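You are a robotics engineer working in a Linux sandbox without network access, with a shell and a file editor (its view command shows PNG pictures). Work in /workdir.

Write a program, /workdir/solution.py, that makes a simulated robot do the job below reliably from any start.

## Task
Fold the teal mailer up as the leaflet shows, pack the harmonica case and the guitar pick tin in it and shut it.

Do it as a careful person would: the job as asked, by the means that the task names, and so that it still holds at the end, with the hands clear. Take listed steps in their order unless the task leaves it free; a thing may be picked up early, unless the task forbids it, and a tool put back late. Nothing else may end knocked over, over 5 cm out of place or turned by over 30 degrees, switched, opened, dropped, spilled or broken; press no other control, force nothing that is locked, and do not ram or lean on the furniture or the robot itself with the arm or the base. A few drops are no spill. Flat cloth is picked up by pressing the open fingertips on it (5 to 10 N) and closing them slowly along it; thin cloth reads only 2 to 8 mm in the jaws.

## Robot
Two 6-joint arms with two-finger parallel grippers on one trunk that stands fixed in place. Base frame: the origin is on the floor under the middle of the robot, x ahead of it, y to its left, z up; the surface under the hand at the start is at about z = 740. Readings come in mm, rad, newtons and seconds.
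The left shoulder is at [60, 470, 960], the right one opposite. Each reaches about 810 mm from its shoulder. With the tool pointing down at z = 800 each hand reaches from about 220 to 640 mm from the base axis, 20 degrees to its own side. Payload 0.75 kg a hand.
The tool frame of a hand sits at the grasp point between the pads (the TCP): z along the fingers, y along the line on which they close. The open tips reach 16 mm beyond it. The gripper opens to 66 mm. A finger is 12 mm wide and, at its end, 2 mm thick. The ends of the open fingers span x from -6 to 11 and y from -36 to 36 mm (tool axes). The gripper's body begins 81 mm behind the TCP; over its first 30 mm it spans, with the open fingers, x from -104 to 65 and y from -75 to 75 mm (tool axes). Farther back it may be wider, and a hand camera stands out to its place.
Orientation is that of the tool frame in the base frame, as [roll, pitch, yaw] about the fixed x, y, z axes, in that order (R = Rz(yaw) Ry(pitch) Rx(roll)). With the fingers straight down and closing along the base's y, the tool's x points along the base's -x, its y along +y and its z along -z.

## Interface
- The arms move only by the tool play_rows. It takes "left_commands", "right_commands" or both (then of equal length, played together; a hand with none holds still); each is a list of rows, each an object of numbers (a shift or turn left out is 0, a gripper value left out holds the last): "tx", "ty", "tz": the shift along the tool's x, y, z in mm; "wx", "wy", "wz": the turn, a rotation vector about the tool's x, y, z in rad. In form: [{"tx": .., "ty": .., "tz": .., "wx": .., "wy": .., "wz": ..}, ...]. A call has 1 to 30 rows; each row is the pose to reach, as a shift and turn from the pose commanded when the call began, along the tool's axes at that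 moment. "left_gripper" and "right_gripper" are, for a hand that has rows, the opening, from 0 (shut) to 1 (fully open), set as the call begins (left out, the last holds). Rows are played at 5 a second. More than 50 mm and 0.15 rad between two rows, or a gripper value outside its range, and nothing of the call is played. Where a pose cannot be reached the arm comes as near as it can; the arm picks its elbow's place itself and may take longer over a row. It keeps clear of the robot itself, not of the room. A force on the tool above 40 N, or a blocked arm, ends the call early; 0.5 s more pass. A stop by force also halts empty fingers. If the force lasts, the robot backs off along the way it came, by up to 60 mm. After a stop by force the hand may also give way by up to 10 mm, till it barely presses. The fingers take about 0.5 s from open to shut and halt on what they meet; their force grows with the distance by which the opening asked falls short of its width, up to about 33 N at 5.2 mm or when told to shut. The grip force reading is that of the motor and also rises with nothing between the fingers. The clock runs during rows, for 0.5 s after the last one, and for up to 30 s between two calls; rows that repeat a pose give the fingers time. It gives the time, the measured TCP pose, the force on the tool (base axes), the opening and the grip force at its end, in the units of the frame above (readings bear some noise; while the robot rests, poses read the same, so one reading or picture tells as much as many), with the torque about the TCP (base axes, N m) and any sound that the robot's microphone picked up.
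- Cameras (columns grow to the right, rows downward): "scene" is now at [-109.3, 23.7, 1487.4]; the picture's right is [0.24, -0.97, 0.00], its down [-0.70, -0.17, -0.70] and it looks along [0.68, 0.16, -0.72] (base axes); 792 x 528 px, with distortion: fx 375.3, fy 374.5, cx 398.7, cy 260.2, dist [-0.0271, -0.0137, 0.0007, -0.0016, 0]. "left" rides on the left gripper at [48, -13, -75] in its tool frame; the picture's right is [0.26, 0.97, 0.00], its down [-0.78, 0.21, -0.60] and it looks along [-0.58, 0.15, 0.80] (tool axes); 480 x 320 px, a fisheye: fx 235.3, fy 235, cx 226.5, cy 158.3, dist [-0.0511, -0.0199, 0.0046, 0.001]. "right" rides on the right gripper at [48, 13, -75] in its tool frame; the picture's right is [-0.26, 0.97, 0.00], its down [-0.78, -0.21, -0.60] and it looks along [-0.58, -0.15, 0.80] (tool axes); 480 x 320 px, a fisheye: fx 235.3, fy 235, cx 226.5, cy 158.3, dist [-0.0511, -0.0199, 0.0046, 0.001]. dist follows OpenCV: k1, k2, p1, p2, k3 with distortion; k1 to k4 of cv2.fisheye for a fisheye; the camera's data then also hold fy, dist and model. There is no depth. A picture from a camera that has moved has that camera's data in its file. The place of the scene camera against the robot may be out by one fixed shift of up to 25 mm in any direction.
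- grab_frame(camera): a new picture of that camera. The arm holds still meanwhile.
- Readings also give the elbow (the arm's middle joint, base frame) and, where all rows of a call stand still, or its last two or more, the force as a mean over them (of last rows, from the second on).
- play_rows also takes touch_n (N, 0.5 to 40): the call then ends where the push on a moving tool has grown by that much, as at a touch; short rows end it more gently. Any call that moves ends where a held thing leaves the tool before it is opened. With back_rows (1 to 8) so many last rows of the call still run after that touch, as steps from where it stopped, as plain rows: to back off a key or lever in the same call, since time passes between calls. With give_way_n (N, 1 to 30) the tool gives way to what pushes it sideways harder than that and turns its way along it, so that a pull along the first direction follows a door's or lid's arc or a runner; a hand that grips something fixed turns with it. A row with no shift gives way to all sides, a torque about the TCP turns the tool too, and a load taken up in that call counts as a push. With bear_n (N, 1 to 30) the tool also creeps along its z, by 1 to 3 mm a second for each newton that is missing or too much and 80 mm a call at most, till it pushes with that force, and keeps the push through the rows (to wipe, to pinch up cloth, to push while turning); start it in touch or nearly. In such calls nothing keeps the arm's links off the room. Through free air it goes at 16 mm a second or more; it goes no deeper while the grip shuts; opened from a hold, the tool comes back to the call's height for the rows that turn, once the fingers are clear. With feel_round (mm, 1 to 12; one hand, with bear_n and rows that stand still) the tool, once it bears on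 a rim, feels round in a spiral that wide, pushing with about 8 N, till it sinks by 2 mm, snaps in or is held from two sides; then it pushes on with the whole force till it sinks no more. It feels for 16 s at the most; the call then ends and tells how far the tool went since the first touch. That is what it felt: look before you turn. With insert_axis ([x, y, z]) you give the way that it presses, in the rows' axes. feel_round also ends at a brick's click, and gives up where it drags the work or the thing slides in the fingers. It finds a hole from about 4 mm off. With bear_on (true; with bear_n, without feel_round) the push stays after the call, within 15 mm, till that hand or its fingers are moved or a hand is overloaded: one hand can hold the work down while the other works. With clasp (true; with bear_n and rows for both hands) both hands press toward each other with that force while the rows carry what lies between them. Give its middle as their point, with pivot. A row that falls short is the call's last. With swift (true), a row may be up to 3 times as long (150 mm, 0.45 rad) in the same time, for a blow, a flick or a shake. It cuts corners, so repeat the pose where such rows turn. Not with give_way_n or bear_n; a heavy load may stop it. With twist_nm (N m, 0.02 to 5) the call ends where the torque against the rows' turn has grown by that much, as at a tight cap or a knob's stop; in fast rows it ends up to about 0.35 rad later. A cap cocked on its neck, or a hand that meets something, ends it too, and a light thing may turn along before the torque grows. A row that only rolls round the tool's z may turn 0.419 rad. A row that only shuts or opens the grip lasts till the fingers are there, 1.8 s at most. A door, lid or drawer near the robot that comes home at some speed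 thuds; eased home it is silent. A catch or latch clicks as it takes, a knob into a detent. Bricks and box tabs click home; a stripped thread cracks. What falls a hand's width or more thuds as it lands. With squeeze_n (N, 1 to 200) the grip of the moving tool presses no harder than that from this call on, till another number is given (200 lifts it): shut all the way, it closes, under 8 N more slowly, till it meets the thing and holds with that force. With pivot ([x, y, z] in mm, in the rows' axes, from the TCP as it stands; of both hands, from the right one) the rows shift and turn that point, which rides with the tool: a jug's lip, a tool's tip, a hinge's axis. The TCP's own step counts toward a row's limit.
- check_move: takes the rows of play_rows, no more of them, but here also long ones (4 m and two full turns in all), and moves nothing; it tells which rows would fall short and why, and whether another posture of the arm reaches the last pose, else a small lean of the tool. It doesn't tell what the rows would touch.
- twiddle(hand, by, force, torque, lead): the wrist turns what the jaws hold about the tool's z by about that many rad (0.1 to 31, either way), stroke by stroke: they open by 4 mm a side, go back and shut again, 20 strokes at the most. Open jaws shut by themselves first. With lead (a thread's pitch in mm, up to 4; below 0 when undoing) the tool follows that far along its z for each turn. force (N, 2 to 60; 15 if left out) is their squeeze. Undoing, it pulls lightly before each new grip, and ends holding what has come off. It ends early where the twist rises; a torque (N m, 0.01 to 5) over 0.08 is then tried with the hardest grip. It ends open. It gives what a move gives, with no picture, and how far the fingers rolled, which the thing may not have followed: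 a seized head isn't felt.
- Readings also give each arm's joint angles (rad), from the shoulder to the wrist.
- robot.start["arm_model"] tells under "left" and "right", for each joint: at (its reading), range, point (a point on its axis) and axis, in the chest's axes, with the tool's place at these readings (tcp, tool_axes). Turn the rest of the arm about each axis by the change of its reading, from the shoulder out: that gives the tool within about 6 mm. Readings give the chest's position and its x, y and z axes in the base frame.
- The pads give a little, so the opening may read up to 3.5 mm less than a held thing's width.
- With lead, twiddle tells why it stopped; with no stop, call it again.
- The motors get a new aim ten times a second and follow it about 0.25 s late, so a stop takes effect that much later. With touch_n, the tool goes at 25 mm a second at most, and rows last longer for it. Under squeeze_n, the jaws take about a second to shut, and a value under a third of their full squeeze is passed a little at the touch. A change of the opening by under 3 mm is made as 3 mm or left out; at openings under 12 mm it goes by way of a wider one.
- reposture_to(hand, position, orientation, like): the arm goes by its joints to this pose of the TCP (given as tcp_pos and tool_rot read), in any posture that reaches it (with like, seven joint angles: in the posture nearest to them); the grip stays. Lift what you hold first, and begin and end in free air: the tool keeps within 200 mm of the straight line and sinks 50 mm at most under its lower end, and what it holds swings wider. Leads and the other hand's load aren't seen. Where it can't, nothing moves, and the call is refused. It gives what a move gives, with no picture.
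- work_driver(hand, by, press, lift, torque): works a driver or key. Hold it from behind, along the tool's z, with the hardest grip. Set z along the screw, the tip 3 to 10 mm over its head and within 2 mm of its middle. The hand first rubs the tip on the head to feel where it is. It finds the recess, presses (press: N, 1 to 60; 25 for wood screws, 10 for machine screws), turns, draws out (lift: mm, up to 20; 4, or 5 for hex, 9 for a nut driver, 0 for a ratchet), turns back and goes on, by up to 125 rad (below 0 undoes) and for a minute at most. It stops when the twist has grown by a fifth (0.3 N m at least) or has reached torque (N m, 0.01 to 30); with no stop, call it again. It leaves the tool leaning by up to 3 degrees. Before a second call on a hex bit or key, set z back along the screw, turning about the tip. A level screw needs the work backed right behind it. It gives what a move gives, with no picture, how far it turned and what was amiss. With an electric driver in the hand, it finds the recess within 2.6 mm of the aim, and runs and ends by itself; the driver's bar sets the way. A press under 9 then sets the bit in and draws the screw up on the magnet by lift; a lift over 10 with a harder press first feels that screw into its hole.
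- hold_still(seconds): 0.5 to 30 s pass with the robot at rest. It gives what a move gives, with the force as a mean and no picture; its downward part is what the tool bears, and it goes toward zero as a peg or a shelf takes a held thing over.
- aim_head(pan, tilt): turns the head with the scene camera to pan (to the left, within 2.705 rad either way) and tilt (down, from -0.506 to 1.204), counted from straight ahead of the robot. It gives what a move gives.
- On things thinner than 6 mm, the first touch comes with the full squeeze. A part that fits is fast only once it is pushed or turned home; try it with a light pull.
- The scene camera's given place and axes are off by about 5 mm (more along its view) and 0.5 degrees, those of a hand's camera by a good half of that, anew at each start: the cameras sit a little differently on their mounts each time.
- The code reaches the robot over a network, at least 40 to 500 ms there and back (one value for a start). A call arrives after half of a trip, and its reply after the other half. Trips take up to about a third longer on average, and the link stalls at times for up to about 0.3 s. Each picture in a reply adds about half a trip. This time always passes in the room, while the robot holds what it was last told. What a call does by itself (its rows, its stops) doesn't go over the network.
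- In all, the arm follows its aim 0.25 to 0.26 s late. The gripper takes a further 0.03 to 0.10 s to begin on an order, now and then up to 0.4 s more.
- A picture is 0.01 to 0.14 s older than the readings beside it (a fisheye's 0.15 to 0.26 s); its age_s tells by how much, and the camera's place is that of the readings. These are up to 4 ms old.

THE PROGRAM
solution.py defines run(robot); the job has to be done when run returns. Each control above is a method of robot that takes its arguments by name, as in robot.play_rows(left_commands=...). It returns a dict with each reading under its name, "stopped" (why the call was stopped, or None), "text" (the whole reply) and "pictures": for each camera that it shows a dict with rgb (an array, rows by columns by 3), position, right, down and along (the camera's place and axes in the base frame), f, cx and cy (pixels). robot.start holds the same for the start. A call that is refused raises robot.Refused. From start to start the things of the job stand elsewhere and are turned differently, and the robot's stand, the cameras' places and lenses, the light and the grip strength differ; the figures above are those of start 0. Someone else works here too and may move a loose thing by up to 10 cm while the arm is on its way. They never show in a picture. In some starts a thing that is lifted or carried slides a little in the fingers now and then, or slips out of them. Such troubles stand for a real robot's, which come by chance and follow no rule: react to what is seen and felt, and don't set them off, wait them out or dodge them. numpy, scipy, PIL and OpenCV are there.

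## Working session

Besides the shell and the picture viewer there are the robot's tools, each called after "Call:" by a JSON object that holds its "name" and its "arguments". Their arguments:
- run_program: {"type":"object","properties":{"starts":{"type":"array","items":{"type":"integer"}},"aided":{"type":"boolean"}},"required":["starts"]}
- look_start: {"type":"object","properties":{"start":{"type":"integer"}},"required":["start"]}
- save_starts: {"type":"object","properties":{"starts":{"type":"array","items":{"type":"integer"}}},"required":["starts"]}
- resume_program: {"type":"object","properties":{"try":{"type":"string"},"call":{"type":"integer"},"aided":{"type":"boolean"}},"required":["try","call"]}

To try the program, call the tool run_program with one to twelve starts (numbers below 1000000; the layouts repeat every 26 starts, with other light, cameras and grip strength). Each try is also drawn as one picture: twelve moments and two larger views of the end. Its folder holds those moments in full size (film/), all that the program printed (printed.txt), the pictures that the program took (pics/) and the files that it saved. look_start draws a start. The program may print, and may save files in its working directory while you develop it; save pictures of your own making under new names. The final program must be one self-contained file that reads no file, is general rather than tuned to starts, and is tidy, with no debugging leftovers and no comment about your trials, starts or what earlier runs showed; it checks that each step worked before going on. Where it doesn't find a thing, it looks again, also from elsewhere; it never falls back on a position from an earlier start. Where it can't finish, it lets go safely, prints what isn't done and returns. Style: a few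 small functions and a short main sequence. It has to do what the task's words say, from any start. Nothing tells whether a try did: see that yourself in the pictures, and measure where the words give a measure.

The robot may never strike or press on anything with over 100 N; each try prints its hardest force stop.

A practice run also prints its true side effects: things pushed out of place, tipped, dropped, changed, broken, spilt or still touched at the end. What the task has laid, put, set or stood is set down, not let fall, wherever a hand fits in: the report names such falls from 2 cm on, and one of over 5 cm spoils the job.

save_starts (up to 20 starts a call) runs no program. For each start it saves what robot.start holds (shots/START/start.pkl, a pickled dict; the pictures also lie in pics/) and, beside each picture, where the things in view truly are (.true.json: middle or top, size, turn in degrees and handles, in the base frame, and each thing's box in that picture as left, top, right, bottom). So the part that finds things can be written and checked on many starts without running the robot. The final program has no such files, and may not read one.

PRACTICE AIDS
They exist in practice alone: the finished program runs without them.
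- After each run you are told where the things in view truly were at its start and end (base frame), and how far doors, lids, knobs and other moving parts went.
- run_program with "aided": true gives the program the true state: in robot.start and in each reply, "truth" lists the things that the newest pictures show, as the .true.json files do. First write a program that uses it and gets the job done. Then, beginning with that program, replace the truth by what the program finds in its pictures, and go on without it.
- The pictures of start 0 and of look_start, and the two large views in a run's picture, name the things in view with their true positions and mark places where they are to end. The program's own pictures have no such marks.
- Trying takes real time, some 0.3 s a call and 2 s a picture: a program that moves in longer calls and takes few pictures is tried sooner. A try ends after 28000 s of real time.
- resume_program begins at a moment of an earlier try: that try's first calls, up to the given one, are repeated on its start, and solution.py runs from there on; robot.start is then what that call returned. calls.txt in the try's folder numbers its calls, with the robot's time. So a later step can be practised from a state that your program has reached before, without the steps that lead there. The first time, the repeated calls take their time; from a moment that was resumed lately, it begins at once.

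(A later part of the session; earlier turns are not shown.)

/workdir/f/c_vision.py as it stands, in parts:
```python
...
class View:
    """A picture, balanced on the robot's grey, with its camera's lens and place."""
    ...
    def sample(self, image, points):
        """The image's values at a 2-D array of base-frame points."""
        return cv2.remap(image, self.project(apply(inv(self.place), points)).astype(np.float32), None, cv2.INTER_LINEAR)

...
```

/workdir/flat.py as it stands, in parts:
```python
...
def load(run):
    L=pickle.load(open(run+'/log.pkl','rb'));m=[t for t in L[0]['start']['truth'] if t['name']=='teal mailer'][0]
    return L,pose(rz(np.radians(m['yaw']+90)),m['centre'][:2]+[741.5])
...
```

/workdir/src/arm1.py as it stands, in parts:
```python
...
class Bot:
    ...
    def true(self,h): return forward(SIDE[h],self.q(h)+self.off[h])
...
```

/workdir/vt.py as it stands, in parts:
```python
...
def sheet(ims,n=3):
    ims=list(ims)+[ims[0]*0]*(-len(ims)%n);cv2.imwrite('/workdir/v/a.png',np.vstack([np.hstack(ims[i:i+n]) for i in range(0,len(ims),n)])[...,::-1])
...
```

Call:
{"name": "run_program", "arguments": {"starts": [1,2,4,5,11,13,16,22], "aided": true}}

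```text
start 1: the program ran to its end; ended at 665 s after 407 calls; force stops 0; side effects: parcel is still touched; parcel right side is still touched; parcel left roll is still touched; picture: runs/048_start1/film.png
truly, at the start (base frame, mm): teal mailer middle [258.0, 12.0, 741.0], turned -107.0 degrees; harmonica case middle [332.0, 406.0, 751.0], turned 26.0 degrees; teal mailer inside top [262.0, 10.0, 743.0], turned -107.0 degrees; guitar pick tin middle [302.0, -288.0, 749.0], turned -73.0 degrees; teal mailer left wall top middle [303.0, 162.0, 741.0], turned to 0.0 degrees (shut 90.0, open 0.0); teal mailer left inner wall middle [313.0, 196.0, 741.0], turned to 0.0 degrees (shut 90.0, open 0.0); teal mailer left outer wall middle [293.0, 127.0, 741.0], turned to -0.0 degrees (shut 90.0, open 0.0); teal mailer right back ear middle [308.0, -117.0, 741.0], turned to 0.0 degrees (shut 90.0, open 0.0); teal mailer right outer wall middle [223.0, -104.0, 741.0], turned to -0.0 degrees (shut 90.0, open 0.0); teal mailer back wall middle [341.0, -13.0, 741.0], turned to -0.0 degrees (shut 90.0, open 0.0); teal mailer right wall top middle [213.0, -139.0, 741.0], turned to 0.0 degrees (shut 90.0, open 0.0); teal mailer left back ear middle [371.0, 91.0, 741.0], turned to 0.0 degrees (shut 90.0, open 0.0); teal mailer left front ear middle [208.0, 140.0, 741.0], turned to -0.0 degrees (shut 90.0, open 0.0); teal mailer right lid wing middle [393.0, -134.0, 741.0], turned to 0.0 degrees (shut 90.0, open 0.0); teal mailer right inner wall middle [203.0, -172.0, 741.0], turned to 0.0 degrees (shut 90.0, open 0.0); teal mailer right front ear middle [145.0, -68.0, 741.0], turned to -0.0 degrees (shut 90.0, open 0.0)
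truly, at the end (base frame, mm): teal mailer middle [301.0, 185.0, 817.0], turned -131.0 degrees; harmonica case middle [332.0, 406.0, 751.0], turned 26.0 degrees; teal mailer inside top [304.0, 182.0, 817.0], turned -131.0 degrees; guitar pick tin middle [337.0, -426.0, 751.0], turned -72.0 degrees; teal mailer left front ear middle [324.0, 240.0, 892.0], turned to 89.5 degrees (shut 90.0, open 0.0); teal mailer left outer wall middle [351.0, 225.0, 886.0], turned to 89.6 degrees (shut 90.0, open 0.0); teal mailer left inner wall middle [347.0, 220.0, 884.0], turned to 99.0 degrees (shut 90.0, open 0.0); teal mailer left wall top middle [347.0, 205.0, 912.0], turned to 80.3 degrees (shut 90.0, open 0.0); teal mailer front wall middle [255.0, 195.0, 859.0], turned to 90.1 degrees (shut 90.0, open 0.0); teal mailer back wall middle [344.0, 139.0, 829.0], turned to 88.7 degrees (shut 90.0, open 0.0); teal mailer left lid wing middle [433.0, 149.0, 919.0], turned to 1.1 degrees (shut 90.0, open 0.0); teal mailer lid middle [374.0, 82.0, 870.0], turned to -51.0 degrees (shut 90.0, open 0.0); teal mailer right back ear middle [275.0, 96.0, 794.0], turned to 89.0 degrees (shut 90.0, open 0.0); teal mailer right outer wall middle [234.0, 99.0, 782.0], turned to 42.6 degrees (shut 90.0, open 0.0); teal mailer right inner wall middle [233.0, 76.0, 820.0], turned to 74.2 degrees (shut 90.0, open 0.0); teal mailer right wall top middle [219.0, 69.0, 791.0], turned to 33.8 degrees (shut 90.0, open 0.0)
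truly, parts that move: teal mailer left wall top turns from 90 (shut) to 0 (open) degrees: 0 at the start, 0 to 99.1 on the way, 80.3 at the end; teal mailer left inner wall turns from 90 (shut) to 0 (open) degrees: 0 at the start, 0 to 108.7 on the way, 99 at the end; teal mailer left outer wall turns from 90 (shut) to 0 (open) degrees: -0 at the start, -0 to 90.6 on the way, 89.6 at the end; teal mailer right back ear turns from 90 (shut) to 0 (open) degrees: 0 at the start, -78.3 to 172 on the way, 89 at the end; teal mailer right outer wall turns from 90 (shut) to 0 (open) degrees: -0 at the start, -0 to 90.6 on the way, 42.6 at the end; teal mailer back wall turns from 90 (shut) to 0 (open) degrees: -0 at the start, -0 to 161.2 on the way, 88.7 at the end; teal mailer right wall top turns from 90 (shut) to 0 (open) degrees: 0 at the start, 0 to 60.4 on the way, 33.8 at the end; teal mailer left back ear turns from 90 (shut) to 0 (open) degrees: 0 at the start, -78.3 to 172 on the way, 89.5 at the end
fold the side walls: the mailer isn't seen as expected
fold the side walls: the mailer isn't seen as expected
fold the side walls: the mailer isn't seen as expected
Not done: fold the side walls, seat the side walls, fold the tuck flap, fold the left wing, fold the right wing, pack the pick tin, push the pick tin forward, pack the harmonica case, raise the lid, tuck the wings in, tuck the flap in, press the lid shut

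start 2: the program ran to its end; ended at 883 s after 658 calls; force stops 1, the hardest at 40 N; side effects: harmonica case was let fall 2 cm into its place; picture: runs/048_start2/film.png
truly, at the start (base frame, mm): teal mailer middle [308.0, -106.0, 741.0], turned -132.0 degrees; harmonica case middle [432.0, 252.0, 751.0], turned 154.0 degrees; teal mailer inside top [311.0, -109.0, 743.0], turned -132.0 degrees; guitar pick tin middle [312.0, -372.0, 749.0], turned -19.0 degrees; teal mailer lid middle [434.0, -222.0, 741.0], turned to -0.0 degrees (shut 90.0, open 0.0); teal mailer right lid wing middle [366.0, -296.0, 741.0], turned to 0.0 degrees (shut 90.0, open 0.0); teal mailer tuck flap middle [494.0, -277.0, 741.0], turned to -0.0 degrees (shut 90.0, open 0.0); teal mailer left front ear middle [318.0, 32.0, 741.0], turned to -0.0 degrees (shut 90.0, open 0.0); teal mailer left outer wall middle [389.0, -17.0, 741.0], turned to -0.0 degrees (shut 90.0, open 0.0); teal mailer left wall top middle [414.0, 10.0, 741.0], turned to 0.0 degrees (shut 90.0, open 0.0); teal mailer back wall middle [372.0, -165.0, 741.0], turned to -0.0 degrees (shut 90.0, open 0.0); teal mailer right back ear middle [297.0, -244.0, 741.0], turned to 0.0 degrees (shut 90.0, open 0.0); teal mailer left inner wall middle [437.0, 36.0, 741.0], turned to 0.0 degrees (shut 90.0, open 0.0); teal mailer left lid wing middle [502.0, -147.0, 741.0], turned to 0.0 degrees (shut 90.0, open 0.0); teal mailer front wall middle [244.0, -48.0, 741.0], turned to 0.0 degrees (shut 90.0, open 0.0); teal mailer left back ear middle [444.0, -83.0, 741.0], turned to 0.0 degrees (shut 90.0, open 0.0)
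truly, at the end (base frame, mm): teal mailer middle [394.0, 2.0, 741.0], turned -91.0 degrees; harmonica case middle [352.0, 390.0, 751.0], turned 159.0 degrees; teal mailer inside top [398.0, 2.0, 743.0], turned -91.0 degrees; guitar pick tin middle [378.0, -30.0, 752.0], turned -2.0 degrees; teal mailer right wall top middle [393.0, -83.0, 806.0], turned to 93.9 degrees (shut 90.0, open 0.0); teal mailer right lid wing middle [462.0, -87.0, 861.0], turned to 62.5 degrees (shut 90.0, open 0.0); teal mailer right outer wall middle [393.0, -86.0, 774.0], turned to 89.6 degrees (shut 90.0, open 0.0); teal mailer right inner wall middle [393.0, -79.0, 774.0], turned to 85.4 degrees (shut 90.0, open 0.0); teal mailer left outer wall middle [396.0, 91.0, 774.0], turned to 89.6 degrees (shut 90.0, open 0.0); teal mailer left wall top middle [396.0, 88.0, 806.0], turned to 91.6 degrees (shut 90.0, open 0.0); teal mailer left inner wall middle [396.0, 84.0, 774.0], turned to 87.7 degrees (shut 90.0, open 0.0); teal mailer front wall middle [340.0, 3.0, 774.0], turned to 89.5 degrees (shut 90.0, open 0.0); teal mailer left lid wing middle [464.0, 89.0, 861.0], turned to 64.9 degrees (shut 90.0, open 0.0); teal mailer lid middle [480.0, 1.0, 848.0], turned to -38.3 degrees (shut 90.0, open 0.0); teal mailer back wall middle [448.0, 2.0, 774.0], turned to 90.7 degrees (shut 90.0, open 0.0); teal mailer tuck flap middle [502.0, 1.0, 917.0], turned to 56.0 degrees (shut 90.0, open 0.0)
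truly, parts that move: teal mailer lid turns from 90 (shut) to 0 (open) degrees: -0 at the start, -83.3 to 1.7 on the way, -38.3 at the end; teal mailer right lid wing turns from 90 (shut) to 0 (open) degrees: 0 at the start, 0 to 109 on the way, 62.5 at the end; teal mailer tuck flap turns from 90 (shut) to 0 (open) degrees: -0 at the start, -0 to 104.2 on the way, 56 at the end; teal mailer left front ear turns from 90 (shut) to 0 (open) degrees: -0 at the start, -52.5 to 172 on the way, 89.5 at the end; teal mailer left outer wall turns from 90 (shut) to 0 (open) degrees: -0 at the start, -0 to 90.6 on the way, 89.6 at the end; teal mailer left wall top turns from 90 (shut) to 0 (open) degrees: 0 at the start, 0 to 98.5 on the way, 91.6 at the end; teal mailer back wall turns from 90 (shut) to 0 (open) degrees: -0 at the start, -0 to 160.9 on the way, 90.7 at the end; teal mailer right back ear turns from 90 (shut) to 0 (open) degrees: 0 at the start, -77.6 to 172 on the way, 89.5 at the end
move the pick tin aside: the guitar pick tin isn't in the fingers
fold the front wall: stopped in row 22 (right hand): the force on the tool passed its limit at 40 N (the readings are from after the stop); the commanded pose is now the measured one

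start 4: the program ran to its end; ended at 157 s after 105 calls; force stops 0; side effects: pick tin on the floor; pick tin was dropped, not set down; picture: runs/048_start4/film.png
truly, at the start (base frame, mm): teal mailer middle [364.0, 138.0, 741.0], turned -87.0 degrees; harmonica case middle [354.0, 484.0, 751.0], turned 56.0 degrees; teal mailer inside top [368.0, 138.0, 743.0], turned -87.0 degrees; guitar pick tin middle [419.0, -151.0, 749.0], turned -44.0 degrees; teal mailer right front ear middle [286.0, 24.0, 741.0], turned to -0.0 degrees (shut 90.0, open 0.0); teal mailer right outer wall middle [372.0, 17.0, 741.0], turned to -0.0 degrees (shut 90.0, open 0.0); teal mailer right wall top middle [374.0, -19.0, 741.0], turned to 0.0 degrees (shut 90.0, open 0.0); teal mailer right inner wall middle [376.0, -54.0, 741.0], turned to 0.0 degrees (shut 90.0, open 0.0); teal mailer front wall middle [278.0, 133.0, 741.0], turned to 0.0 degrees (shut 90.0, open 0.0); teal mailer right back ear middle [456.0, 35.0, 741.0], turned to 0.0 degrees (shut 90.0, open 0.0); teal mailer back wall middle [451.0, 143.0, 741.0], turned to -0.0 degrees (shut 90.0, open 0.0); teal mailer left front ear middle [273.0, 241.0, 741.0], turned to -0.0 degrees (shut 90.0, open 0.0); teal mailer left inner wall middle [353.0, 330.0, 741.0], turned to 0.0 degrees (shut 90.0, open 0.0); teal mailer left wall top middle [355.0, 295.0, 741.0], turned to 0.0 degrees (shut 90.0, open 0.0); teal mailer left outer wall middle [357.0, 259.0, 741.0], turned to -0.0 degrees (shut 90.0, open 0.0); teal mailer right lid wing middle [542.0, 48.0, 741.0], turned to 0.0 degrees (shut 90.0, open 0.0)
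truly, at the end (base frame, mm): teal mailer middle [364.0, 138.0, 741.0], turned -87.0 degrees; harmonica case middle [335.0, 423.0, 751.0], turned 56.0 degrees; teal mailer inside top [368.0, 138.0, 743.0], turned -87.0 degrees; guitar pick tin middle [414.0, -103.0, 9.0], turned -17.0 degrees; teal mailer left outer wall middle [357.0, 259.0, 741.0], turned to -0.0 degrees (shut 90.0, open 0.0); teal mailer left front ear middle [273.0, 241.0, 741.0], turned to -0.0 degrees (shut 90.0, open 0.0); teal mailer left wall top middle [355.0, 295.0, 741.0], turned to 0.0 degrees (shut 90.0, open 0.0); teal mailer left inner wall middle [353.0, 330.0, 741.0], turned to 0.0 degrees (shut 90.0, open 0.0); teal mailer left back ear middle [443.0, 252.0, 741.0], turned to 0.0 degrees (shut 90.0, open 0.0); teal mailer front wall middle [278.0, 133.0, 741.0], turned to 0.0 degrees (shut 90.0, open 0.0); teal mailer back wall middle [451.0, 143.0, 741.0], turned to -0.0 degrees (shut 90.0, open 0.0); teal mailer right inner wall middle [376.0, -54.0, 741.0], turned to 0.0 degrees (shut 90.0, open 0.0); teal mailer left lid wing middle [529.0, 249.0, 741.0], turned to 0.0 degrees (shut 90.0, open 0.0); teal mailer right front ear middle [286.0, 24.0, 741.0], turned to -0.0 degrees (shut 90.0, open 0.0); teal mailer right outer wall middle [372.0, 17.0, 741.0], turned to -0.0 degrees (shut 90.0, open 0.0); teal mailer right wall top middle [374.0, -19.0, 741.0], turned to 0.0 degrees (shut 90.0, open 0.0)
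truly, parts that move: teal mailer right front ear turns from 90 (shut) to 0 (open) degrees: -0 at the start, -0 to -0 on the way, -0 at the end; teal mailer right outer wall turns from 90 (shut) to 0 (open) degrees: -0 at the start, -0 to -0 on the way, -0 at the end; teal mailer right wall top turns from 90 (shut) to 0 (open) degrees: 0 at the start, 0 to 0 on the way, 0 at the end; teal mailer right inner wall turns from 90 (shut) to 0 (open) degrees: 0 at the start, 0 to 0 on the way, 0 at the end; teal mailer front wall turns from 90 (shut) to 0 (open) degrees: 0 at the start, 0 to 0 on the way, 0 at the end; teal mailer right back ear turns from 90 (shut) to 0 (open) degrees: 0 at the start, 0 to 0 on the way, 0 at the end; teal mailer back wall turns from 90 (shut) to 0 (open) degrees: -0 at the start, -0 to -0 on the way, -0 at the end; teal mailer left front ear turns from 90 (shut) to 0 (open) degrees: -0 at the start, -0 to -0 on the way, -0 at the end
move the pick tin aside: the guitar pick tin isn't seen
move the pick tin aside: the guitar pick tin isn't seen

start 5: the program ran to its end; ended at 1070 s after 680 calls; force stops 0; side effects: none; picture: runs/048_start5/film.png
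truly, at the start (base frame, mm): teal mailer middle [342.0, 0.0, 741.0], turned -85.0 degrees; harmonica case middle [300.0, 343.0, 751.0], turned -178.0 degrees; teal mailer inside top [346.0, 1.0, 743.0], turned -85.0 degrees; guitar pick tin middle [305.0, -315.0, 749.0], turned 169.0 degrees; teal mailer right outer wall middle [351.0, -120.0, 741.0], turned to -0.0 degrees (shut 90.0, open 0.0); teal mailer right wall top middle [354.0, -156.0, 741.0], turned to 0.0 degrees (shut 90.0, open 0.0); teal mailer right front ear middle [266.0, -115.0, 741.0], turned to -0.0 degrees (shut 90.0, open 0.0); teal mailer right inner wall middle [357.0, -191.0, 741.0], turned to 0.0 degrees (shut 90.0, open 0.0); teal mailer right back ear middle [435.0, -101.0, 741.0], turned to 0.0 degrees (shut 90.0, open 0.0); teal mailer left front ear middle [248.0, 102.0, 741.0], turned to -0.0 degrees (shut 90.0, open 0.0); teal mailer front wall middle [256.0, -7.0, 741.0], turned to 0.0 degrees (shut 90.0, open 0.0); teal mailer left outer wall middle [332.0, 121.0, 741.0], turned to -0.0 degrees (shut 90.0, open 0.0); teal mailer left wall top middle [329.0, 157.0, 741.0], turned to 0.0 degrees (shut 90.0, open 0.0); teal mailer back wall middle [428.0, 7.0, 741.0], turned to -0.0 degrees (shut 90.0, open 0.0); teal mailer left inner wall middle [326.0, 192.0, 741.0], turned to 0.0 degrees (shut 90.0, open 0.0); teal mailer right lid wing middle [521.0, -86.0, 741.0], turned to 0.0 degrees (shut 90.0, open 0.0)
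truly, at the end (base frame, mm): teal mailer middle [382.0, 6.0, 741.0], turned -90.0 degrees; harmonica case middle [411.0, 20.0, 754.0], turned 180.0 degrees; teal mailer inside top [386.0, 6.0, 743.0], turned -90.0 degrees; guitar pick tin middle [363.0, -26.0, 752.0], turned 179.0 degrees; teal mailer left lid wing middle [393.0, 88.0, 847.0], turned to 79.6 degrees (shut 90.0, open 0.0); teal mailer left wall top middle [382.0, 92.0, 806.0], turned to 93.7 degrees (shut 90.0, open 0.0); teal mailer right lid wing middle [394.0, -75.0, 847.0], turned to 79.4 degrees (shut 90.0, open 0.0); teal mailer right wall top middle [382.0, -79.0, 806.0], turned to 93.8 degrees (shut 90.0, open 0.0); teal mailer left outer wall middle [382.0, 95.0, 774.0], turned to 89.6 degrees (shut 90.0, open 0.0); teal mailer left inner wall middle [382.0, 88.0, 774.0], turned to 85.6 degrees (shut 90.0, open 0.0); teal mailer right outer wall middle [382.0, -82.0, 774.0], turned to 89.6 degrees (shut 90.0, open 0.0); teal mailer right inner wall middle [382.0, -75.0, 774.0], turned to 85.6 degrees (shut 90.0, open 0.0); teal mailer tuck flap middle [368.0, 6.0, 908.0], turned to 60.0 degrees (shut 90.0, open 0.0); teal mailer lid middle [415.0, 6.0, 855.0], turned to 20.3 degrees (shut 90.0, open 0.0); teal mailer front wall middle [328.0, 6.0, 774.0], turned to 89.8 degrees (shut 90.0, open 0.0); teal mailer back wall middle [435.0, 7.0, 774.0], turned to 91.2 degrees (shut 90.0, open 0.0)
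truly, parts that move: teal mailer right outer wall turns from 90 (shut) to 0 (open) degrees: -0 at the start, -0 to 90.6 on the way, 89.6 at the end; teal mailer right wall top turns from 90 (shut) to 0 (open) degrees: 0 at the start, 0 to 99.2 on the way, 93.8 at the end; teal mailer right front ear turns from 90 (shut) to 0 (open) degrees: -0 at the start, -55.2 to 172 on the way, 89.5 at the end; teal mailer right inner wall turns from 90 (shut) to 0 (open) degrees: 0 at the start, 0 to 108 on the way, 85.6 at the end; teal mailer right back ear turns from 90 (shut) to 0 (open) degrees: 0 at the start, -77.3 to 172 on the way, 89.5 at the end; teal mailer left front ear turns from 90 (shut) to 0 (open) degrees: -0 at the start, -55.2 to 172 on the way, 89.5 at the end; teal mailer front wall turns from 90 (shut) to 0 (open) degrees: 0 at the start, 0 to 154.1 on the way, 89.8 at the end; teal mailer left outer wall turns from 90 (shut) to 0 (open) degrees: -0 at the start, -0 to 90.6 on the way, 89.6 at the end
fold the right front ear: the right front ear stands at 84 degrees
tuck the wings in: the left hand can't reach [391.  80. 858.]

start 11: the program ran to its end; ended at 964 s after 689 calls; force stops 0; side effects: parcel right dust is still touched; parcel left dust is still touched; picture: runs/048_start11/film.png
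truly, at the start (base frame, mm): teal mailer middle [410.0, 76.0, 741.0], turned -53.0 degrees; harmonica case middle [408.0, 436.0, 751.0], turned 106.0 degrees; teal mailer inside top [413.0, 78.0, 743.0], turned -53.0 degrees; guitar pick tin middle [374.0, -218.0, 749.0], turned -98.0 degrees; teal mailer right front ear middle [407.0, -62.0, 741.0], turned to -0.0 degrees (shut 90.0, open 0.0); teal mailer front wall middle [341.0, 24.0, 741.0], turned to 0.0 degrees (shut 90.0, open 0.0); teal mailer right outer wall middle [483.0, -21.0, 741.0], turned to -0.0 degrees (shut 90.0, open 0.0); teal mailer right wall top middle [504.0, -50.0, 741.0], turned to 0.0 degrees (shut 90.0, open 0.0); teal mailer right inner wall middle [525.0, -78.0, 741.0], turned to 0.0 degrees (shut 90.0, open 0.0); teal mailer left front ear middle [277.0, 112.0, 741.0], turned to -0.0 degrees (shut 90.0, open 0.0); teal mailer left back ear middle [413.0, 214.0, 741.0], turned to 0.0 degrees (shut 90.0, open 0.0); teal mailer right back ear middle [544.0, 40.0, 741.0], turned to 0.0 degrees (shut 90.0, open 0.0); teal mailer left lid wing middle [487.0, 260.0, 741.0], turned to 0.0 degrees (shut 90.0, open 0.0); teal mailer left wall top middle [316.0, 202.0, 741.0], turned to 0.0 degrees (shut 90.0, open 0.0); teal mailer back wall middle [480.0, 128.0, 741.0], turned to -0.0 degrees (shut 90.0, open 0.0); teal mailer left inner wall middle [295.0, 230.0, 741.0], turned to 0.0 degrees (shut 90.0, open 0.0)
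truly, at the end (base frame, mm): teal mailer middle [386.0, 9.0, 741.0], turned -87.0 degrees; harmonica case middle [412.0, 26.0, 754.0], turned 4.0 degrees; teal mailer inside top [390.0, 9.0, 743.0], turned -87.0 degrees; guitar pick tin middle [365.0, -26.0, 752.0], turned 4.0 degrees; teal mailer right lid wing middle [420.0, -55.0, 858.0], turned to 118.4 degrees (shut 90.0, open 0.0); teal mailer left lid wing middle [411.0, 78.0, 858.0], turned to 111.9 degrees (shut 90.0, open 0.0); teal mailer lid middle [437.0, 12.0, 859.0], turned to 2.7 degrees (shut 90.0, open 0.0); teal mailer tuck flap middle [409.0, 10.0, 925.0], turned to 59.0 degrees (shut 90.0, open 0.0); teal mailer right wall top middle [391.0, -76.0, 806.0], turned to 94.2 degrees (shut 90.0, open 0.0); teal mailer left wall top middle [381.0, 94.0, 806.0], turned to 93.6 degrees (shut 90.0, open 0.0); teal mailer right inner wall middle [391.0, -73.0, 774.0], turned to 85.1 degrees (shut 90.0, open 0.0); teal mailer right outer wall middle [391.0, -80.0, 774.0], turned to 89.6 degrees (shut 90.0, open 0.0); teal mailer left inner wall middle [381.0, 90.0, 774.0], turned to 85.8 degrees (shut 90.0, open 0.0); teal mailer left outer wall middle [381.0, 97.0, 774.0], turned to 89.6 degrees (shut 90.0, open 0.0); teal mailer back wall middle [440.0, 12.0, 774.0], turned to 90.2 degrees (shut 90.0, open 0.0); teal mailer left front ear middle [350.0, 92.0, 773.0], turned to 89.5 degrees (shut 90.0, open 0.0)
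truly, parts that move: teal mailer right front ear turns from 90 (shut) to 0 (open) degrees: -0 at the start, -31.9 to 172 on the way, 89.5 at the end; teal mailer front wall turns from 90 (shut) to 0 (open) degrees: 0 at the start, 0 to 148.1 on the way, 89.5 at the end; teal mailer right outer wall turns from 90 (shut) to 0 (open) degrees: -0 at the start, -0 to 90.6 on the way, 89.6 at the end; teal mailer right wall top turns from 90 (shut) to 0 (open) degrees: 0 at the start, 0 to 98.9 on the way, 94.2 at the end; teal mailer right inner wall turns from 90 (shut) to 0 (open) degrees: 0 at the start, 0 to 109.8 on the way, 85.1 at the end; teal mailer left front ear turns from 90 (shut) to 0 (open) degrees: -0 at the start, -31.9 to 172 on the way, 89.5 at the end; teal mailer left back ear turns from 90 (shut) to 0 (open) degrees: 0 at the start, -77.6 to 172 on the way, 89.5 at the end; teal mailer right back ear turns from 90 (shut) to 0 (open) degrees: 0 at the start, -77.6 to 172 on the way, 89.5 at the end
fold the back wall: the mailer doesn't slide
tuck the wings in: the right hand can't reach [394. -80. 858.]

start 13: the program ran to its end; ended at 981 s after 695 calls; force stops 0; side effects: none; picture: runs/048_start13/film.png
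truly, at the start (base frame, mm): teal mailer middle [321.0, -48.0, 741.0], turned -77.0 degrees; harmonica case middle [467.0, 251.0, 751.0], turned -63.0 degrees; teal mailer inside top [325.0, -47.0, 743.0], turned -77.0 degrees; guitar pick tin middle [288.0, -330.0, 749.0], turned -79.0 degrees; teal mailer right wall top middle [358.0, -200.0, 741.0], turned to 0.0 degrees (shut 90.0, open 0.0); teal mailer right inner wall middle [366.0, -234.0, 741.0], turned to 0.0 degrees (shut 90.0, open 0.0); teal mailer right outer wall middle [350.0, -165.0, 741.0], turned to -0.0 degrees (shut 90.0, open 0.0); teal mailer right front ear middle [264.0, -173.0, 741.0], turned to -0.0 degrees (shut 90.0, open 0.0); teal mailer left outer wall middle [293.0, 70.0, 741.0], turned to -0.0 degrees (shut 90.0, open 0.0); teal mailer right back ear middle [430.0, -134.0, 741.0], turned to 0.0 degrees (shut 90.0, open 0.0); teal mailer left wall top middle [285.0, 105.0, 741.0], turned to 0.0 degrees (shut 90.0, open 0.0); teal mailer left front ear middle [213.0, 39.0, 741.0], turned to -0.0 degrees (shut 90.0, open 0.0); teal mailer left inner wall middle [277.0, 139.0, 741.0], turned to 0.0 degrees (shut 90.0, open 0.0); teal mailer left back ear middle [379.0, 78.0, 741.0], turned to 0.0 degrees (shut 90.0, open 0.0); teal mailer front wall middle [238.0, -68.0, 741.0], turned to 0.0 degrees (shut 90.0, open 0.0); teal mailer back wall middle [406.0, -27.0, 741.0], turned to -0.0 degrees (shut 90.0, open 0.0)
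truly, at the end (base frame, mm): teal mailer middle [372.0, 8.0, 741.0], turned -91.0 degrees; harmonica case middle [399.0, 24.0, 754.0], turned -179.0 degrees; teal mailer inside top [376.0, 8.0, 743.0], turned -91.0 degrees; guitar pick tin middle [350.0, -27.0, 752.0], turned 0.0 degrees; teal mailer left lid wing middle [385.0, 89.0, 847.0], turned to 80.1 degrees (shut 90.0, open 0.0); teal mailer left wall top middle [373.0, 94.0, 807.0], turned to 90.2 degrees (shut 90.0, open 0.0); teal mailer right lid wing middle [383.0, -73.0, 847.0], turned to 79.3 degrees (shut 90.0, open 0.0); teal mailer right wall top middle [371.0, -77.0, 806.0], turned to 93.9 degrees (shut 90.0, open 0.0); teal mailer left outer wall middle [373.0, 97.0, 774.0], turned to 89.6 degrees (shut 90.0, open 0.0); teal mailer left inner wall middle [373.0, 90.0, 775.0], turned to 89.2 degrees (shut 90.0, open 0.0); teal mailer right outer wall middle [371.0, -80.0, 774.0], turned to 89.6 degrees (shut 90.0, open 0.0); teal mailer right inner wall middle [371.0, -73.0, 774.0], turned to 85.5 degrees (shut 90.0, open 0.0); teal mailer tuck flap middle [358.0, 9.0, 909.0], turned to 58.6 degrees (shut 90.0, open 0.0); teal mailer lid middle [406.0, 8.0, 855.0], turned to 20.2 degrees (shut 90.0, open 0.0); teal mailer front wall middle [318.0, 9.0, 774.0], turned to 89.6 degrees (shut 90.0, open 0.0); teal mailer back wall middle [425.0, 8.0, 774.0], turned to 91.2 degrees (shut 90.0, open 0.0)
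truly, parts that move: teal mailer right wall top turns from 90 (shut) to 0 (open) degrees: 0 at the start, -0.4 to 98.9 on the way, 93.9 at the end; teal mailer right inner wall turns from 90 (shut) to 0 (open) degrees: 0 at the start, -0.6 to 109.1 on the way, 85.5 at the end; teal mailer right outer wall turns from 90 (shut) to 0 (open) degrees: -0 at the start, -0 to 90.6 on the way, 89.6 at the end; teal mailer right front ear turns from 90 (shut) to 0 (open) degrees: -0 at the start, -47.1 to 172 on the way, 89.5 at the end; teal mailer left outer wall turns from 90 (shut) to 0 (open) degrees: -0 at the start, -0 to 90.6 on the way, 89.6 at the end; teal mailer right back ear turns from 90 (shut) to 0 (open) degrees: 0 at the start, -77.8 to 172 on the way, 89.5 at the end; teal mailer left wall top turns from 90 (shut) to 0 (open) degrees: 0 at the start, 0 to 98.9 on the way, 90.2 at the end; teal mailer left front ear turns from 90 (shut) to 0 (open) degrees: -0 at the start, -47.1 to 172 on the way, 89.5 at the end
move the pick tin aside: stopped in row 6 (right hand): the held thing left the tool; the commanded pose is now the measured one
tuck the wings in: the right hand can't reach [391. -76. 858.]

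start 16: the program ran to its end; ended at 981 s after 713 calls; force stops 0; side effects: none; picture: runs/048_start16/film.png
truly, at the start (base frame, mm): teal mailer middle [368.0, 4.0, 741.0], turned -48.0 degrees; harmonica case middle [321.0, 349.0, 751.0], turned 80.0 degrees; teal mailer inside top [371.0, 7.0, 743.0], turned -48.0 degrees; guitar pick tin middle [378.0, -273.0, 749.0], turned -88.0 degrees; teal mailer front wall middle [305.0, -53.0, 741.0], turned to 0.0 degrees (shut 90.0, open 0.0); teal mailer left front ear middle [232.0, 28.0, 741.0], turned to -0.0 degrees (shut 90.0, open 0.0); teal mailer left wall top middle [263.0, 121.0, 741.0], turned to 0.0 degrees (shut 90.0, open 0.0); teal mailer left inner wall middle [239.0, 147.0, 741.0], turned to 0.0 degrees (shut 90.0, open 0.0); teal mailer right front ear middle [378.0, -133.0, 741.0], turned to -0.0 degrees (shut 90.0, open 0.0); teal mailer left back ear middle [358.0, 142.0, 741.0], turned to 0.0 degrees (shut 90.0, open 0.0); teal mailer left outer wall middle [287.0, 94.0, 741.0], turned to -0.0 degrees (shut 90.0, open 0.0); teal mailer left lid wing middle [428.0, 194.0, 741.0], turned to 0.0 degrees (shut 90.0, open 0.0); teal mailer right outer wall middle [450.0, -85.0, 741.0], turned to -0.0 degrees (shut 90.0, open 0.0); teal mailer back wall middle [433.0, 63.0, 741.0], turned to -0.0 degrees (shut 90.0, open 0.0); teal mailer right wall top middle [474.0, -112.0, 741.0], turned to 0.0 degrees (shut 90.0, open 0.0); teal mailer lid middle [495.0, 120.0, 741.0], turned to -0.0 degrees (shut 90.0, open 0.0)
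truly, at the end (base frame, mm): teal mailer middle [362.0, 15.0, 741.0], turned -91.0 degrees; harmonica case middle [390.0, 30.0, 754.0], turned 1.0 degrees; teal mailer inside top [366.0, 15.0, 743.0], turned -91.0 degrees; guitar pick tin middle [343.0, -19.0, 752.0], turned 0.0 degrees; teal mailer left lid wing middle [375.0, 97.0, 847.0], turned to 79.3 degrees (shut 90.0, open 0.0); teal mailer left wall top middle [363.0, 100.0, 806.0], turned to 93.4 degrees (shut 90.0, open 0.0); teal mailer left outer wall middle [363.0, 104.0, 774.0], turned to 89.6 degrees (shut 90.0, open 0.0); teal mailer right lid wing middle [373.0, -66.0, 847.0], turned to 79.1 degrees (shut 90.0, open 0.0); teal mailer left inner wall middle [363.0, 97.0, 774.0], turned to 85.9 degrees (shut 90.0, open 0.0); teal mailer right wall top middle [361.0, -70.0, 806.0], turned to 93.9 degrees (shut 90.0, open 0.0); teal mailer right outer wall middle [361.0, -73.0, 774.0], turned to 89.6 degrees (shut 90.0, open 0.0); teal mailer right inner wall middle [361.0, -66.0, 774.0], turned to 85.5 degrees (shut 90.0, open 0.0); teal mailer tuck flap middle [349.0, 15.0, 910.0], turned to 56.2 degrees (shut 90.0, open 0.0); teal mailer lid middle [396.0, 15.0, 855.0], turned to 19.9 degrees (shut 90.0, open 0.0); teal mailer front wall middle [308.0, 16.0, 774.0], turned to 89.6 degrees (shut 90.0, open 0.0); teal mailer back wall middle [415.0, 15.0, 774.0], turned to 91.2 degrees (shut 90.0, open 0.0)
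truly, parts that move: teal mailer front wall turns from 90 (shut) to 0 (open) degrees: 0 at the start, 0 to 151 on the way, 89.6 at the end; teal mailer left front ear turns from 90 (shut) to 0 (open) degrees: -0 at the start, -43.6 to 172 on the way, 89.6 at the end; teal mailer left wall top turns from 90 (shut) to 0 (open) degrees: 0 at the start, 0 to 99 on the way, 93.4 at the end; teal mailer left inner wall turns from 90 (shut) to 0 (open) degrees: 0 at the start, 0 to 108.5 on the way, 85.9 at the end; teal mailer right front ear turns from 90 (shut) to 0 (open) degrees: -0 at the start, -43.6 to 172 on the way, 89.9 at the end; teal mailer left back ear turns from 90 (shut) to 0 (open) degrees: 0 at the start, -77.8 to 172 on the way, 89.5 at the end; teal mailer left outer wall turns from 90 (shut) to 0 (open) degrees: -0 at the start, -0 to 90.6 on the way, 89.6 at the end; teal mailer left lid wing turns from 90 (shut) to 0 (open) degrees: 0 at the start, -1.5 to 118.7 on the way, 79.3 at the end
fold the right front ear: the right front ear stands at 78 degrees
tuck the wings in: the left hand can't reach [390.  76. 857.]

start 22: the program ran to its end; ended at 968 s after 706 calls; force stops 0; side effects: none; picture: runs/048_start22/film.png
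truly, at the start (base frame, mm): teal mailer middle [329.0, -122.0, 741.0], turned -119.0 degrees; harmonica case middle [375.0, 241.0, 751.0], turned -105.0 degrees; teal mailer inside top [333.0, -124.0, 743.0], turned -119.0 degrees; guitar pick tin middle [241.0, -427.0, 749.0], turned 64.0 degrees; teal mailer right back ear middle [352.0, -258.0, 741.0], turned to 0.0 degrees (shut 90.0, open 0.0); teal mailer right lid wing middle [431.0, -292.0, 741.0], turned to 0.0 degrees (shut 90.0, open 0.0); teal mailer right inner wall middle [237.0, -291.0, 741.0], turned to 0.0 degrees (shut 90.0, open 0.0); teal mailer right wall top middle [254.0, -260.0, 741.0], turned to 0.0 degrees (shut 90.0, open 0.0); teal mailer right outer wall middle [271.0, -228.0, 741.0], turned to -0.0 degrees (shut 90.0, open 0.0); teal mailer left front ear middle [306.0, 14.0, 741.0], turned to -0.0 degrees (shut 90.0, open 0.0); teal mailer back wall middle [405.0, -163.0, 741.0], turned to -0.0 degrees (shut 90.0, open 0.0); teal mailer lid middle [480.0, -204.0, 741.0], turned to -0.0 degrees (shut 90.0, open 0.0); teal mailer left outer wall middle [387.0, -16.0, 741.0], turned to -0.0 degrees (shut 90.0, open 0.0); teal mailer front wall middle [253.0, -81.0, 741.0], turned to 0.0 degrees (shut 90.0, open 0.0); teal mailer left wall top middle [404.0, 16.0, 741.0], turned to 0.0 degrees (shut 90.0, open 0.0); teal mailer right front ear middle [202.0, -177.0, 741.0], turned to -0.0 degrees (shut 90.0, open 0.0)
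truly, at the end (base frame, mm): teal mailer middle [372.0, 8.0, 741.0], turned -90.0 degrees; harmonica case middle [399.0, 23.0, 754.0], turned -180.0 degrees; teal mailer inside top [376.0, 8.0, 743.0], turned -90.0 degrees; guitar pick tin middle [349.0, -28.0, 752.0], turned -179.0 degrees; teal mailer left lid wing middle [383.0, 89.0, 846.0], turned to 80.3 degrees (shut 90.0, open 0.0); teal mailer right lid wing middle [382.0, -74.0, 846.0], turned to 79.9 degrees (shut 90.0, open 0.0); teal mailer left wall top middle [372.0, 93.0, 806.0], turned to 93.7 degrees (shut 90.0, open 0.0); teal mailer right wall top middle [371.0, -78.0, 806.0], turned to 93.9 degrees (shut 90.0, open 0.0); teal mailer left outer wall middle [372.0, 96.0, 774.0], turned to 89.6 degrees (shut 90.0, open 0.0); teal mailer left inner wall middle [372.0, 89.0, 774.0], turned to 85.7 degrees (shut 90.0, open 0.0); teal mailer right outer wall middle [371.0, -81.0, 774.0], turned to 89.6 degrees (shut 90.0, open 0.0); teal mailer right inner wall middle [371.0, -74.0, 774.0], turned to 85.4 degrees (shut 90.0, open 0.0); teal mailer tuck flap middle [356.0, 8.0, 908.0], turned to 58.6 degrees (shut 90.0, open 0.0); teal mailer lid middle [404.0, 7.0, 855.0], turned to 21.2 degrees (shut 90.0, open 0.0); teal mailer front wall middle [317.0, 8.0, 774.0], turned to 89.5 degrees (shut 90.0, open 0.0); teal mailer back wall middle [425.0, 7.0, 774.0], turned to 91.2 degrees (shut 90.0, open 0.0)
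truly, parts that move: teal mailer right back ear turns from 90 (shut) to 0 (open) degrees: 0 at the start, -77.2 to 172 on the way, 89.5 at the end; teal mailer right lid wing turns from 90 (shut) to 0 (open) degrees: 0 at the start, 0 to 124.5 on the way, 79.9 at the end; teal mailer right inner wall turns from 90 (shut) to 0 (open) degrees: 0 at the start, 0 to 107.1 on the way, 85.4 at the end; teal mailer right wall top turns from 90 (shut) to 0 (open) degrees: 0 at the start, 0 to 99.4 on the way, 93.9 at the end; teal mailer right outer wall turns from 90 (shut) to 0 (open) degrees: -0 at the start, -0 to 90.6 on the way, 89.6 at the end; teal mailer left front ear turns from 90 (shut) to 0 (open) degrees: -0 at the start, -48.2 to 172 on the way, 89.5 at the end; teal mailer back wall turns from 90 (shut) to 0 (open) degrees: -0 at the start, -0 to 160.8 on the way, 91.2 at the end; teal mailer lid turns from 90 (shut) to 0 (open) degrees: -0 at the start, -83.5 to 57 on the way, 21.2 at the end
tuck the wings in: the left hand can't reach [394.  74. 858.]
tuck the wings in: the left hand can't reach [387.  81. 857.]
```

```bash
cd /workdir
./rep 048_start4; ./tr 048_start4 'move the pick' . | tail -30
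```

```text
== 048_start4 t=157
  !! 82 MISHAP move the pick tin aside: Mishap("the guitar pick tin isn't seen")
  82 move pick tin aside    367 139 4 e3,1,1 |   
  !! 130 MISHAP move the pick tin aside: Mishap("the guitar pick tin isn't seen")
  !! 157 MISHAP move the pick tin aside: Mishap("the guitar pick tin isn't seen")
 82 move pick tin aside 367 139 4 e3,1,1 | 
 90 pick:4 
 92 pick:6 r 37,293,75 lag 1,-0,2 F -4,3,-0 w65.9 [-3,-1,-1] 
 94 pick:16 r 36,291,28 lag -0,-1,1 F 1,0,2 w65.9
 95 pick:17 r 36,290,6 lag 1,-1,1 F 1,-1,2 w65.9
 97 pick:18 r 34,292,3 lag 3,-2,4 F -4,3,2 w45.1
 102 park:8 r -68,562,22 lag 0,-1,1 F 4,-0,-2 w45.1
 104 park:9 r -69,563,8 lag 2,-2,1 F -0,0,1 w45.1
 105 park:10 r -68,561,8 lag 1,-0,1 F 1,-1,1 w65.1 heard: thud
 106 park:11 r -70,563,96 lag 2,-2,1 F -1,-0,-3 w65.1
 108 park:12 r -60,361,139 lag 0,-0,1 F -1,-1,2 w65.1 [-3,-1,-1] 
 111 locate:7 r -100,513,170 lag 1,0,0 F -3,-0,-1 w65.1 [-3,-1,-1] 
 114 locate:9 r -60,361,140 lag 0,-0,0 F 3,-0,-1 w65.1
 116 locate:7 r -25,439,170 lag 1,-0,0 F -3,2,-1 w65.1 [-3,-1,-1] 
 119 locate:9 r -61,360,140 lag 1,1,0 F 3,-1,-1 w65.1
 122 locate:7 l -51,246,170 lag -0,-1,0 F -3,1,-0 w65.9 [-3,-1,-1] 
 124 locate:9 l -31,89,139 lag -0,-1,1 F 3,-1,-2 w65.9
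 127 locate:7 l 14,161,170 lag -0,-1,0 F -3,1,-1 w65.9 [-3,-1,-1] 
 130 locate:9 l -30,89,140 lag -1,-1,0 F 3,-1,-2 w65.9
 !! 130 MISHAP move the pick tin aside: Mishap("the guitar pick tin isn't seen")
 130 move pick tin aside 367 139 4 e3,1,1 | 
 139 locate:7 r -100,514,170 lag 0,0,0 F -4,0,-1 w65.1 [-3,-1,-1] 
 141 locate:9 r -60,361,139 lag 1,0,1 F 4,-0,-2 w65.1
 144 locate:7 r -25,439,169 lag 1,-0,1 F -4,2,-0 w65.1 [-3,-1,-1] 
 147 locate:9 r -60,360,140 lag 1,0,0 F 4,-1,-2 w65.1
 149 locate:7 l -51,246,169 lag 0,-1,1 F -2,1,-1 w65.9 [-3,-1,-1] 
 152 locate:9 l -31,89,139 lag -0,-1,1 F 4,-1,-0 w65.9
 154 locate:7 l 13,162,169 lag 0,-1,1 F -2,3,-1 w65.9 [-3,-1,-1] 
 157 locate:9 l -31,89,140 lag -0,-1,0 F 3,-1,-1 w65.9
 !! 157 MISHAP move the pick tin aside: Mishap("the guitar pick tin isn't seen")
```

View /workdir/runs/048_start4/film.png

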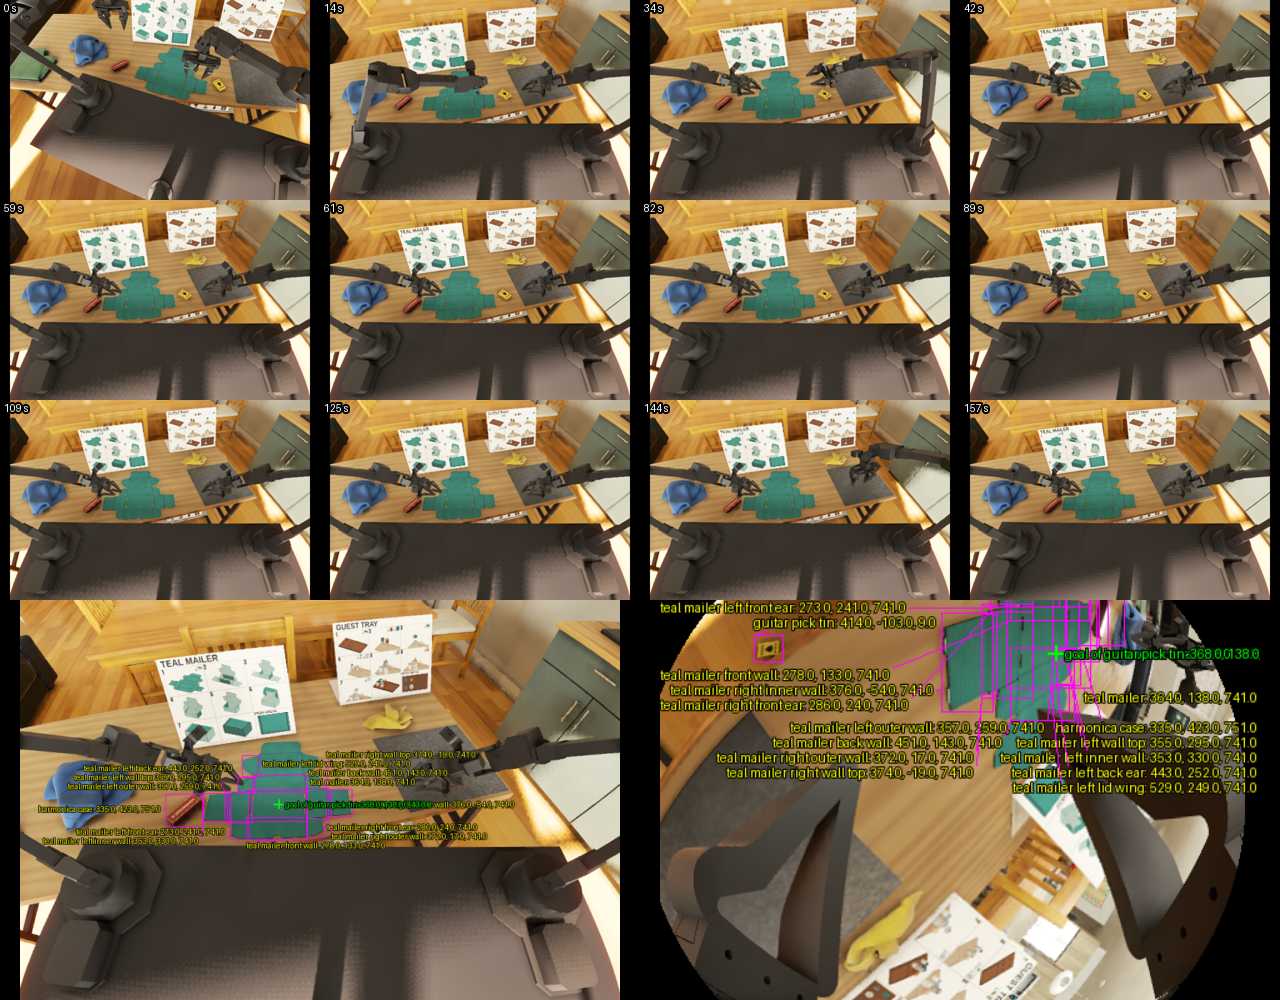

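```bash
cd /workdir && cat vt.py; cat rect.py | head -40; ls shots | wc -l; ls shots/0 shots/0/pics
```

```text
import pickle,json,sys,time,glob
for f in('a_kin','b_model','c_vision'): exec(open(f'/workdir/f/{f}.py').read())
np.set_printoptions(suppress=True,linewidth=220,precision=1)
TN={'back':'back wall','front':'front wall','lid':'lid','flap':'tuck flap'}
for _h in SIDE: TN.update({_h+' outer':_h+' outer wall',_h+' top':_h+' wall top',_h+' inner':_h+' inner wall',_h+' wing':_h+' lid wing',_h+' front ear':_h+' front ear',_h+' back ear':_h+' back ear'})
def tplace(T,name='teal mailer'):
    m=[t for t in T if t['name']==name]
    return np.r_[m[0]['centre'][:2],np.radians(m[0]['yaw']+90)] if m else None
def tangles(T): return {k:t['now'] for t in T for k,n in TN.items() if t['name']=='teal mailer '+n}
def dp(a,b,per=360): d=a-b;d[2]=(np.degrees(d[2])+per/2)%per-per/2;return d
def draw(view,place,angles,z=3,crop=None):
    T=inv(view.place)@on_table(*place);fr=folded(angles);im=cv2.resize(view.lens['rgb'],None,fx=z,fy=z,interpolation=cv2.INTER_CUBIC)
    w,p,_=OUTLINE.seen_from(fr,inv(T)[:3,3]);m=view.edges(T,fr,3.5);Q=view.project(apply(T,OUTLINE.place(fr,w,p)))
    for i,x in zip(w,Q): cv2.circle(im,tuple(map(int,((x+.5)*z).clip(-9,9999))),2 if z>2 else 1,(255,255,0) if i in m[0] else (255,0,0) if i in m[4] else (0,0,255),-1)
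    if crop:
        c=view.project(apply(T,[40,0,30]))*z;x,y=np.clip(c-np.array(crop)/2,0,np.array(im.shape[1::-1])-crop).astype(int);im=im[y:y+crop[1],x:x+crop[0]]
    return im
def sheet(ims,n=3):
    ims=list(ims)+[ims[0]*0]*(-len(ims)%n);cv2.imwrite('/workdir/v/a.png',np.vstack([np.hstack(ims[i:i+n]) for i in range(0,len(ims),n)])[...,::-1])
FLAT=dict.fromkeys(NAMES[1:],0)
def looks(run):
    "(look entry, views, true place, true angles) for each look of a run"
    L=pickle.load(open('/workdir/runs/%s/log.pkl'%run,'rb'));TA=dict(FLAT);tp=None
    for i,e in enumerate(L):
        if e['kind']=='pic' and e['truth']:
            TA.update(tangles(e['truth']));p=tplace(e['truth']);tp=tp if p is None else p
        if e['kind']=='look':
            P=[]
            for x in L[i-1::-1]:
                if x['kind']!='pic' or x['cam'] in [p['cam'] for p in P]: break
                P.insert(0,x)
            yield e,(lambda P=P:[mkview(x) for x in P]),tp,dict(TA)
def mkview(x):
    v=View(dict(x['data'],rgb=cv2.imdecode(x['data']['rgb'],1)));c=x['cam'];v.cam=c
    if c in SIDE: v.place=x['arms'][c]['tool']@inv(x['arms'][c]['measured'])@v.place
    v.place=moved(v.place,x['err']);v.arms=x['arms'];return v
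import json,numpy as np,pickle,cv2
def proj(p,P):
    d=P-p['position'];x=d@p['right'];y=d@p['down'];z=d@p['along'];k=p['dist']
    if p['model']=='fisheye':
        r=np.hypot(x,y);t=np.arctan2(r,z);td=t*(1+k[0]*t**2+k[1]*t**4+k[2]*t**6+k[3]*t**8);s=td/np.maximum(r,1e-9);a,b=x*s,y*s
    else:
        x=x/z;y=y/z;r2=x*x+y*y;f=1+k[0]*r2+k[1]*r2**2+k[4]*r2**3
        a=x*f+2*k[2]*x*y+k[3]*(r2+2*x*x);b=y*f+k[2]*(r2+2*y*y)+2*k[3]*x*y
    return np.stack([p['f']*a+p['cx'],p['fy']*b+p['cy']],-1)
S=3
us=np.arange(310,-150,-1/S);vs=np.arange(250,-250,-1/S)
V,U=np.meshgrid(vs,us)
ims=[]
for s in [0,4,5,6,11,15,21,24,14,20,7,16]:
    st=pickle.load(open(f'shots/{s}/start.pkl','rb'));p=st['pictures']['scene']
    m=[t for t in json.load(open(f'shots/{s}/pics/000_scene.true.json'))['things'] if t['name']=='teal mailer'][0]
    a=np.radians(m['yaw']+90);c=m['centre']
    P=np.stack([c[0]+U*np.cos(a)-V*np.sin(a),c[1]+U*np.sin(a)+V*np.cos(a),0*U+742.5],-1)
    q=proj(p,P).astype(np.float32)
    ims.append(cv2.remap(p['rgb'],q[...,0],q[...,1],cv2.INTER_CUBIC))
def teal(im):
    f=im.astype(np.float32);return np.clip(((f[...,1]-f[...,0])/(f.sum(-1)+20)+0.03)/0.2,0,1)
ref=teal(ims[0]);out=[]
for im in ims:
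    H=np.eye(3,dtype=np.float32)
    for sg in (15,4):
        cc,H=cv2.findTransformECC(cv2.GaussianBlur(ref,(0,0),sg),cv2.GaussianBlur(teal(im),(0,0),sg),H,cv2.MOTION_HOMOGRAPHY,(3,60,1e-6))
    w=cv2.warpPerspective(im,H,ref.shape[::-1],flags=cv2.INTER_LINEAR|cv2.WARP_INVERSE_MAP).astype(np.float32)
    w*=100/np.median(w[ref>0.9][:,1]);out.append(w);print(round(cc,3),H[:2,2].round(1))
m=np.median(out,0);m=m+1.5*(m-cv2.GaussianBlur(m,(0,0),5));m=np.clip(m*1.3,0,255).astype(np.uint8)
np.save('v/med.npy',m)
for u in range(-140,301,20):
    y=int((310-u)*S);cv2.line(m,(0,y),(15,y),(255,255,255));cv2.putText(m,str(u),(18,y+4),0,0.4,(255,255,255))
    for v in range(-240,241,20): cv2.circle(m,(int((250-v)*S),y),1,(255,0,0),-1)
for v in range(-240,241,20):
    x=int((250-v)*S);cv2.putText(m,str(v),(x-12,12),0,0.4,(255,255,255))
cv2.imwrite('v/a.png',m[...,::-1])
26
shots/0:
pics
start.pkl

shots/0/pics:
000_left.json
000_left.png
000_left.true.json
000_right.json
000_right.png
000_right.true.json
000_scene.json
000_scene.png
000_scene.true.json
```

```bash
cd /workdir && cat > t10.py <<'E'
from vt import *
ims=[];k=4
for s in range(26):
    st=pickle.load(open(f'shots/{s}/start.pkl','rb'));v=View(st['pictures']['scene']);T=json.load(open(f'shots/{s}/pics/000_scene.true.json'))['things']
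    Y,X=np.meshgrid(np.arange(720,-720,-k),np.arange(760,160,-k))
    im=v.sample(v.lens['rgb'],np.dstack([X,Y,0*X+740.])).copy()
    P=lambda x,y:(int((720-y)/k),int((760-x)/k))
    for y in(425,-425):
        cv2.circle(im,P(335,y),12,(255,0,255),1);cv2.circle(im,P(430,y),12,(0,255,255),1)
    cv2.putText(im,str(s),(170,145),0,.5,(255,255,255));ims.append(im)
sheet(ims,4)
E
python3 t10.py
```

```text
(no output)
```

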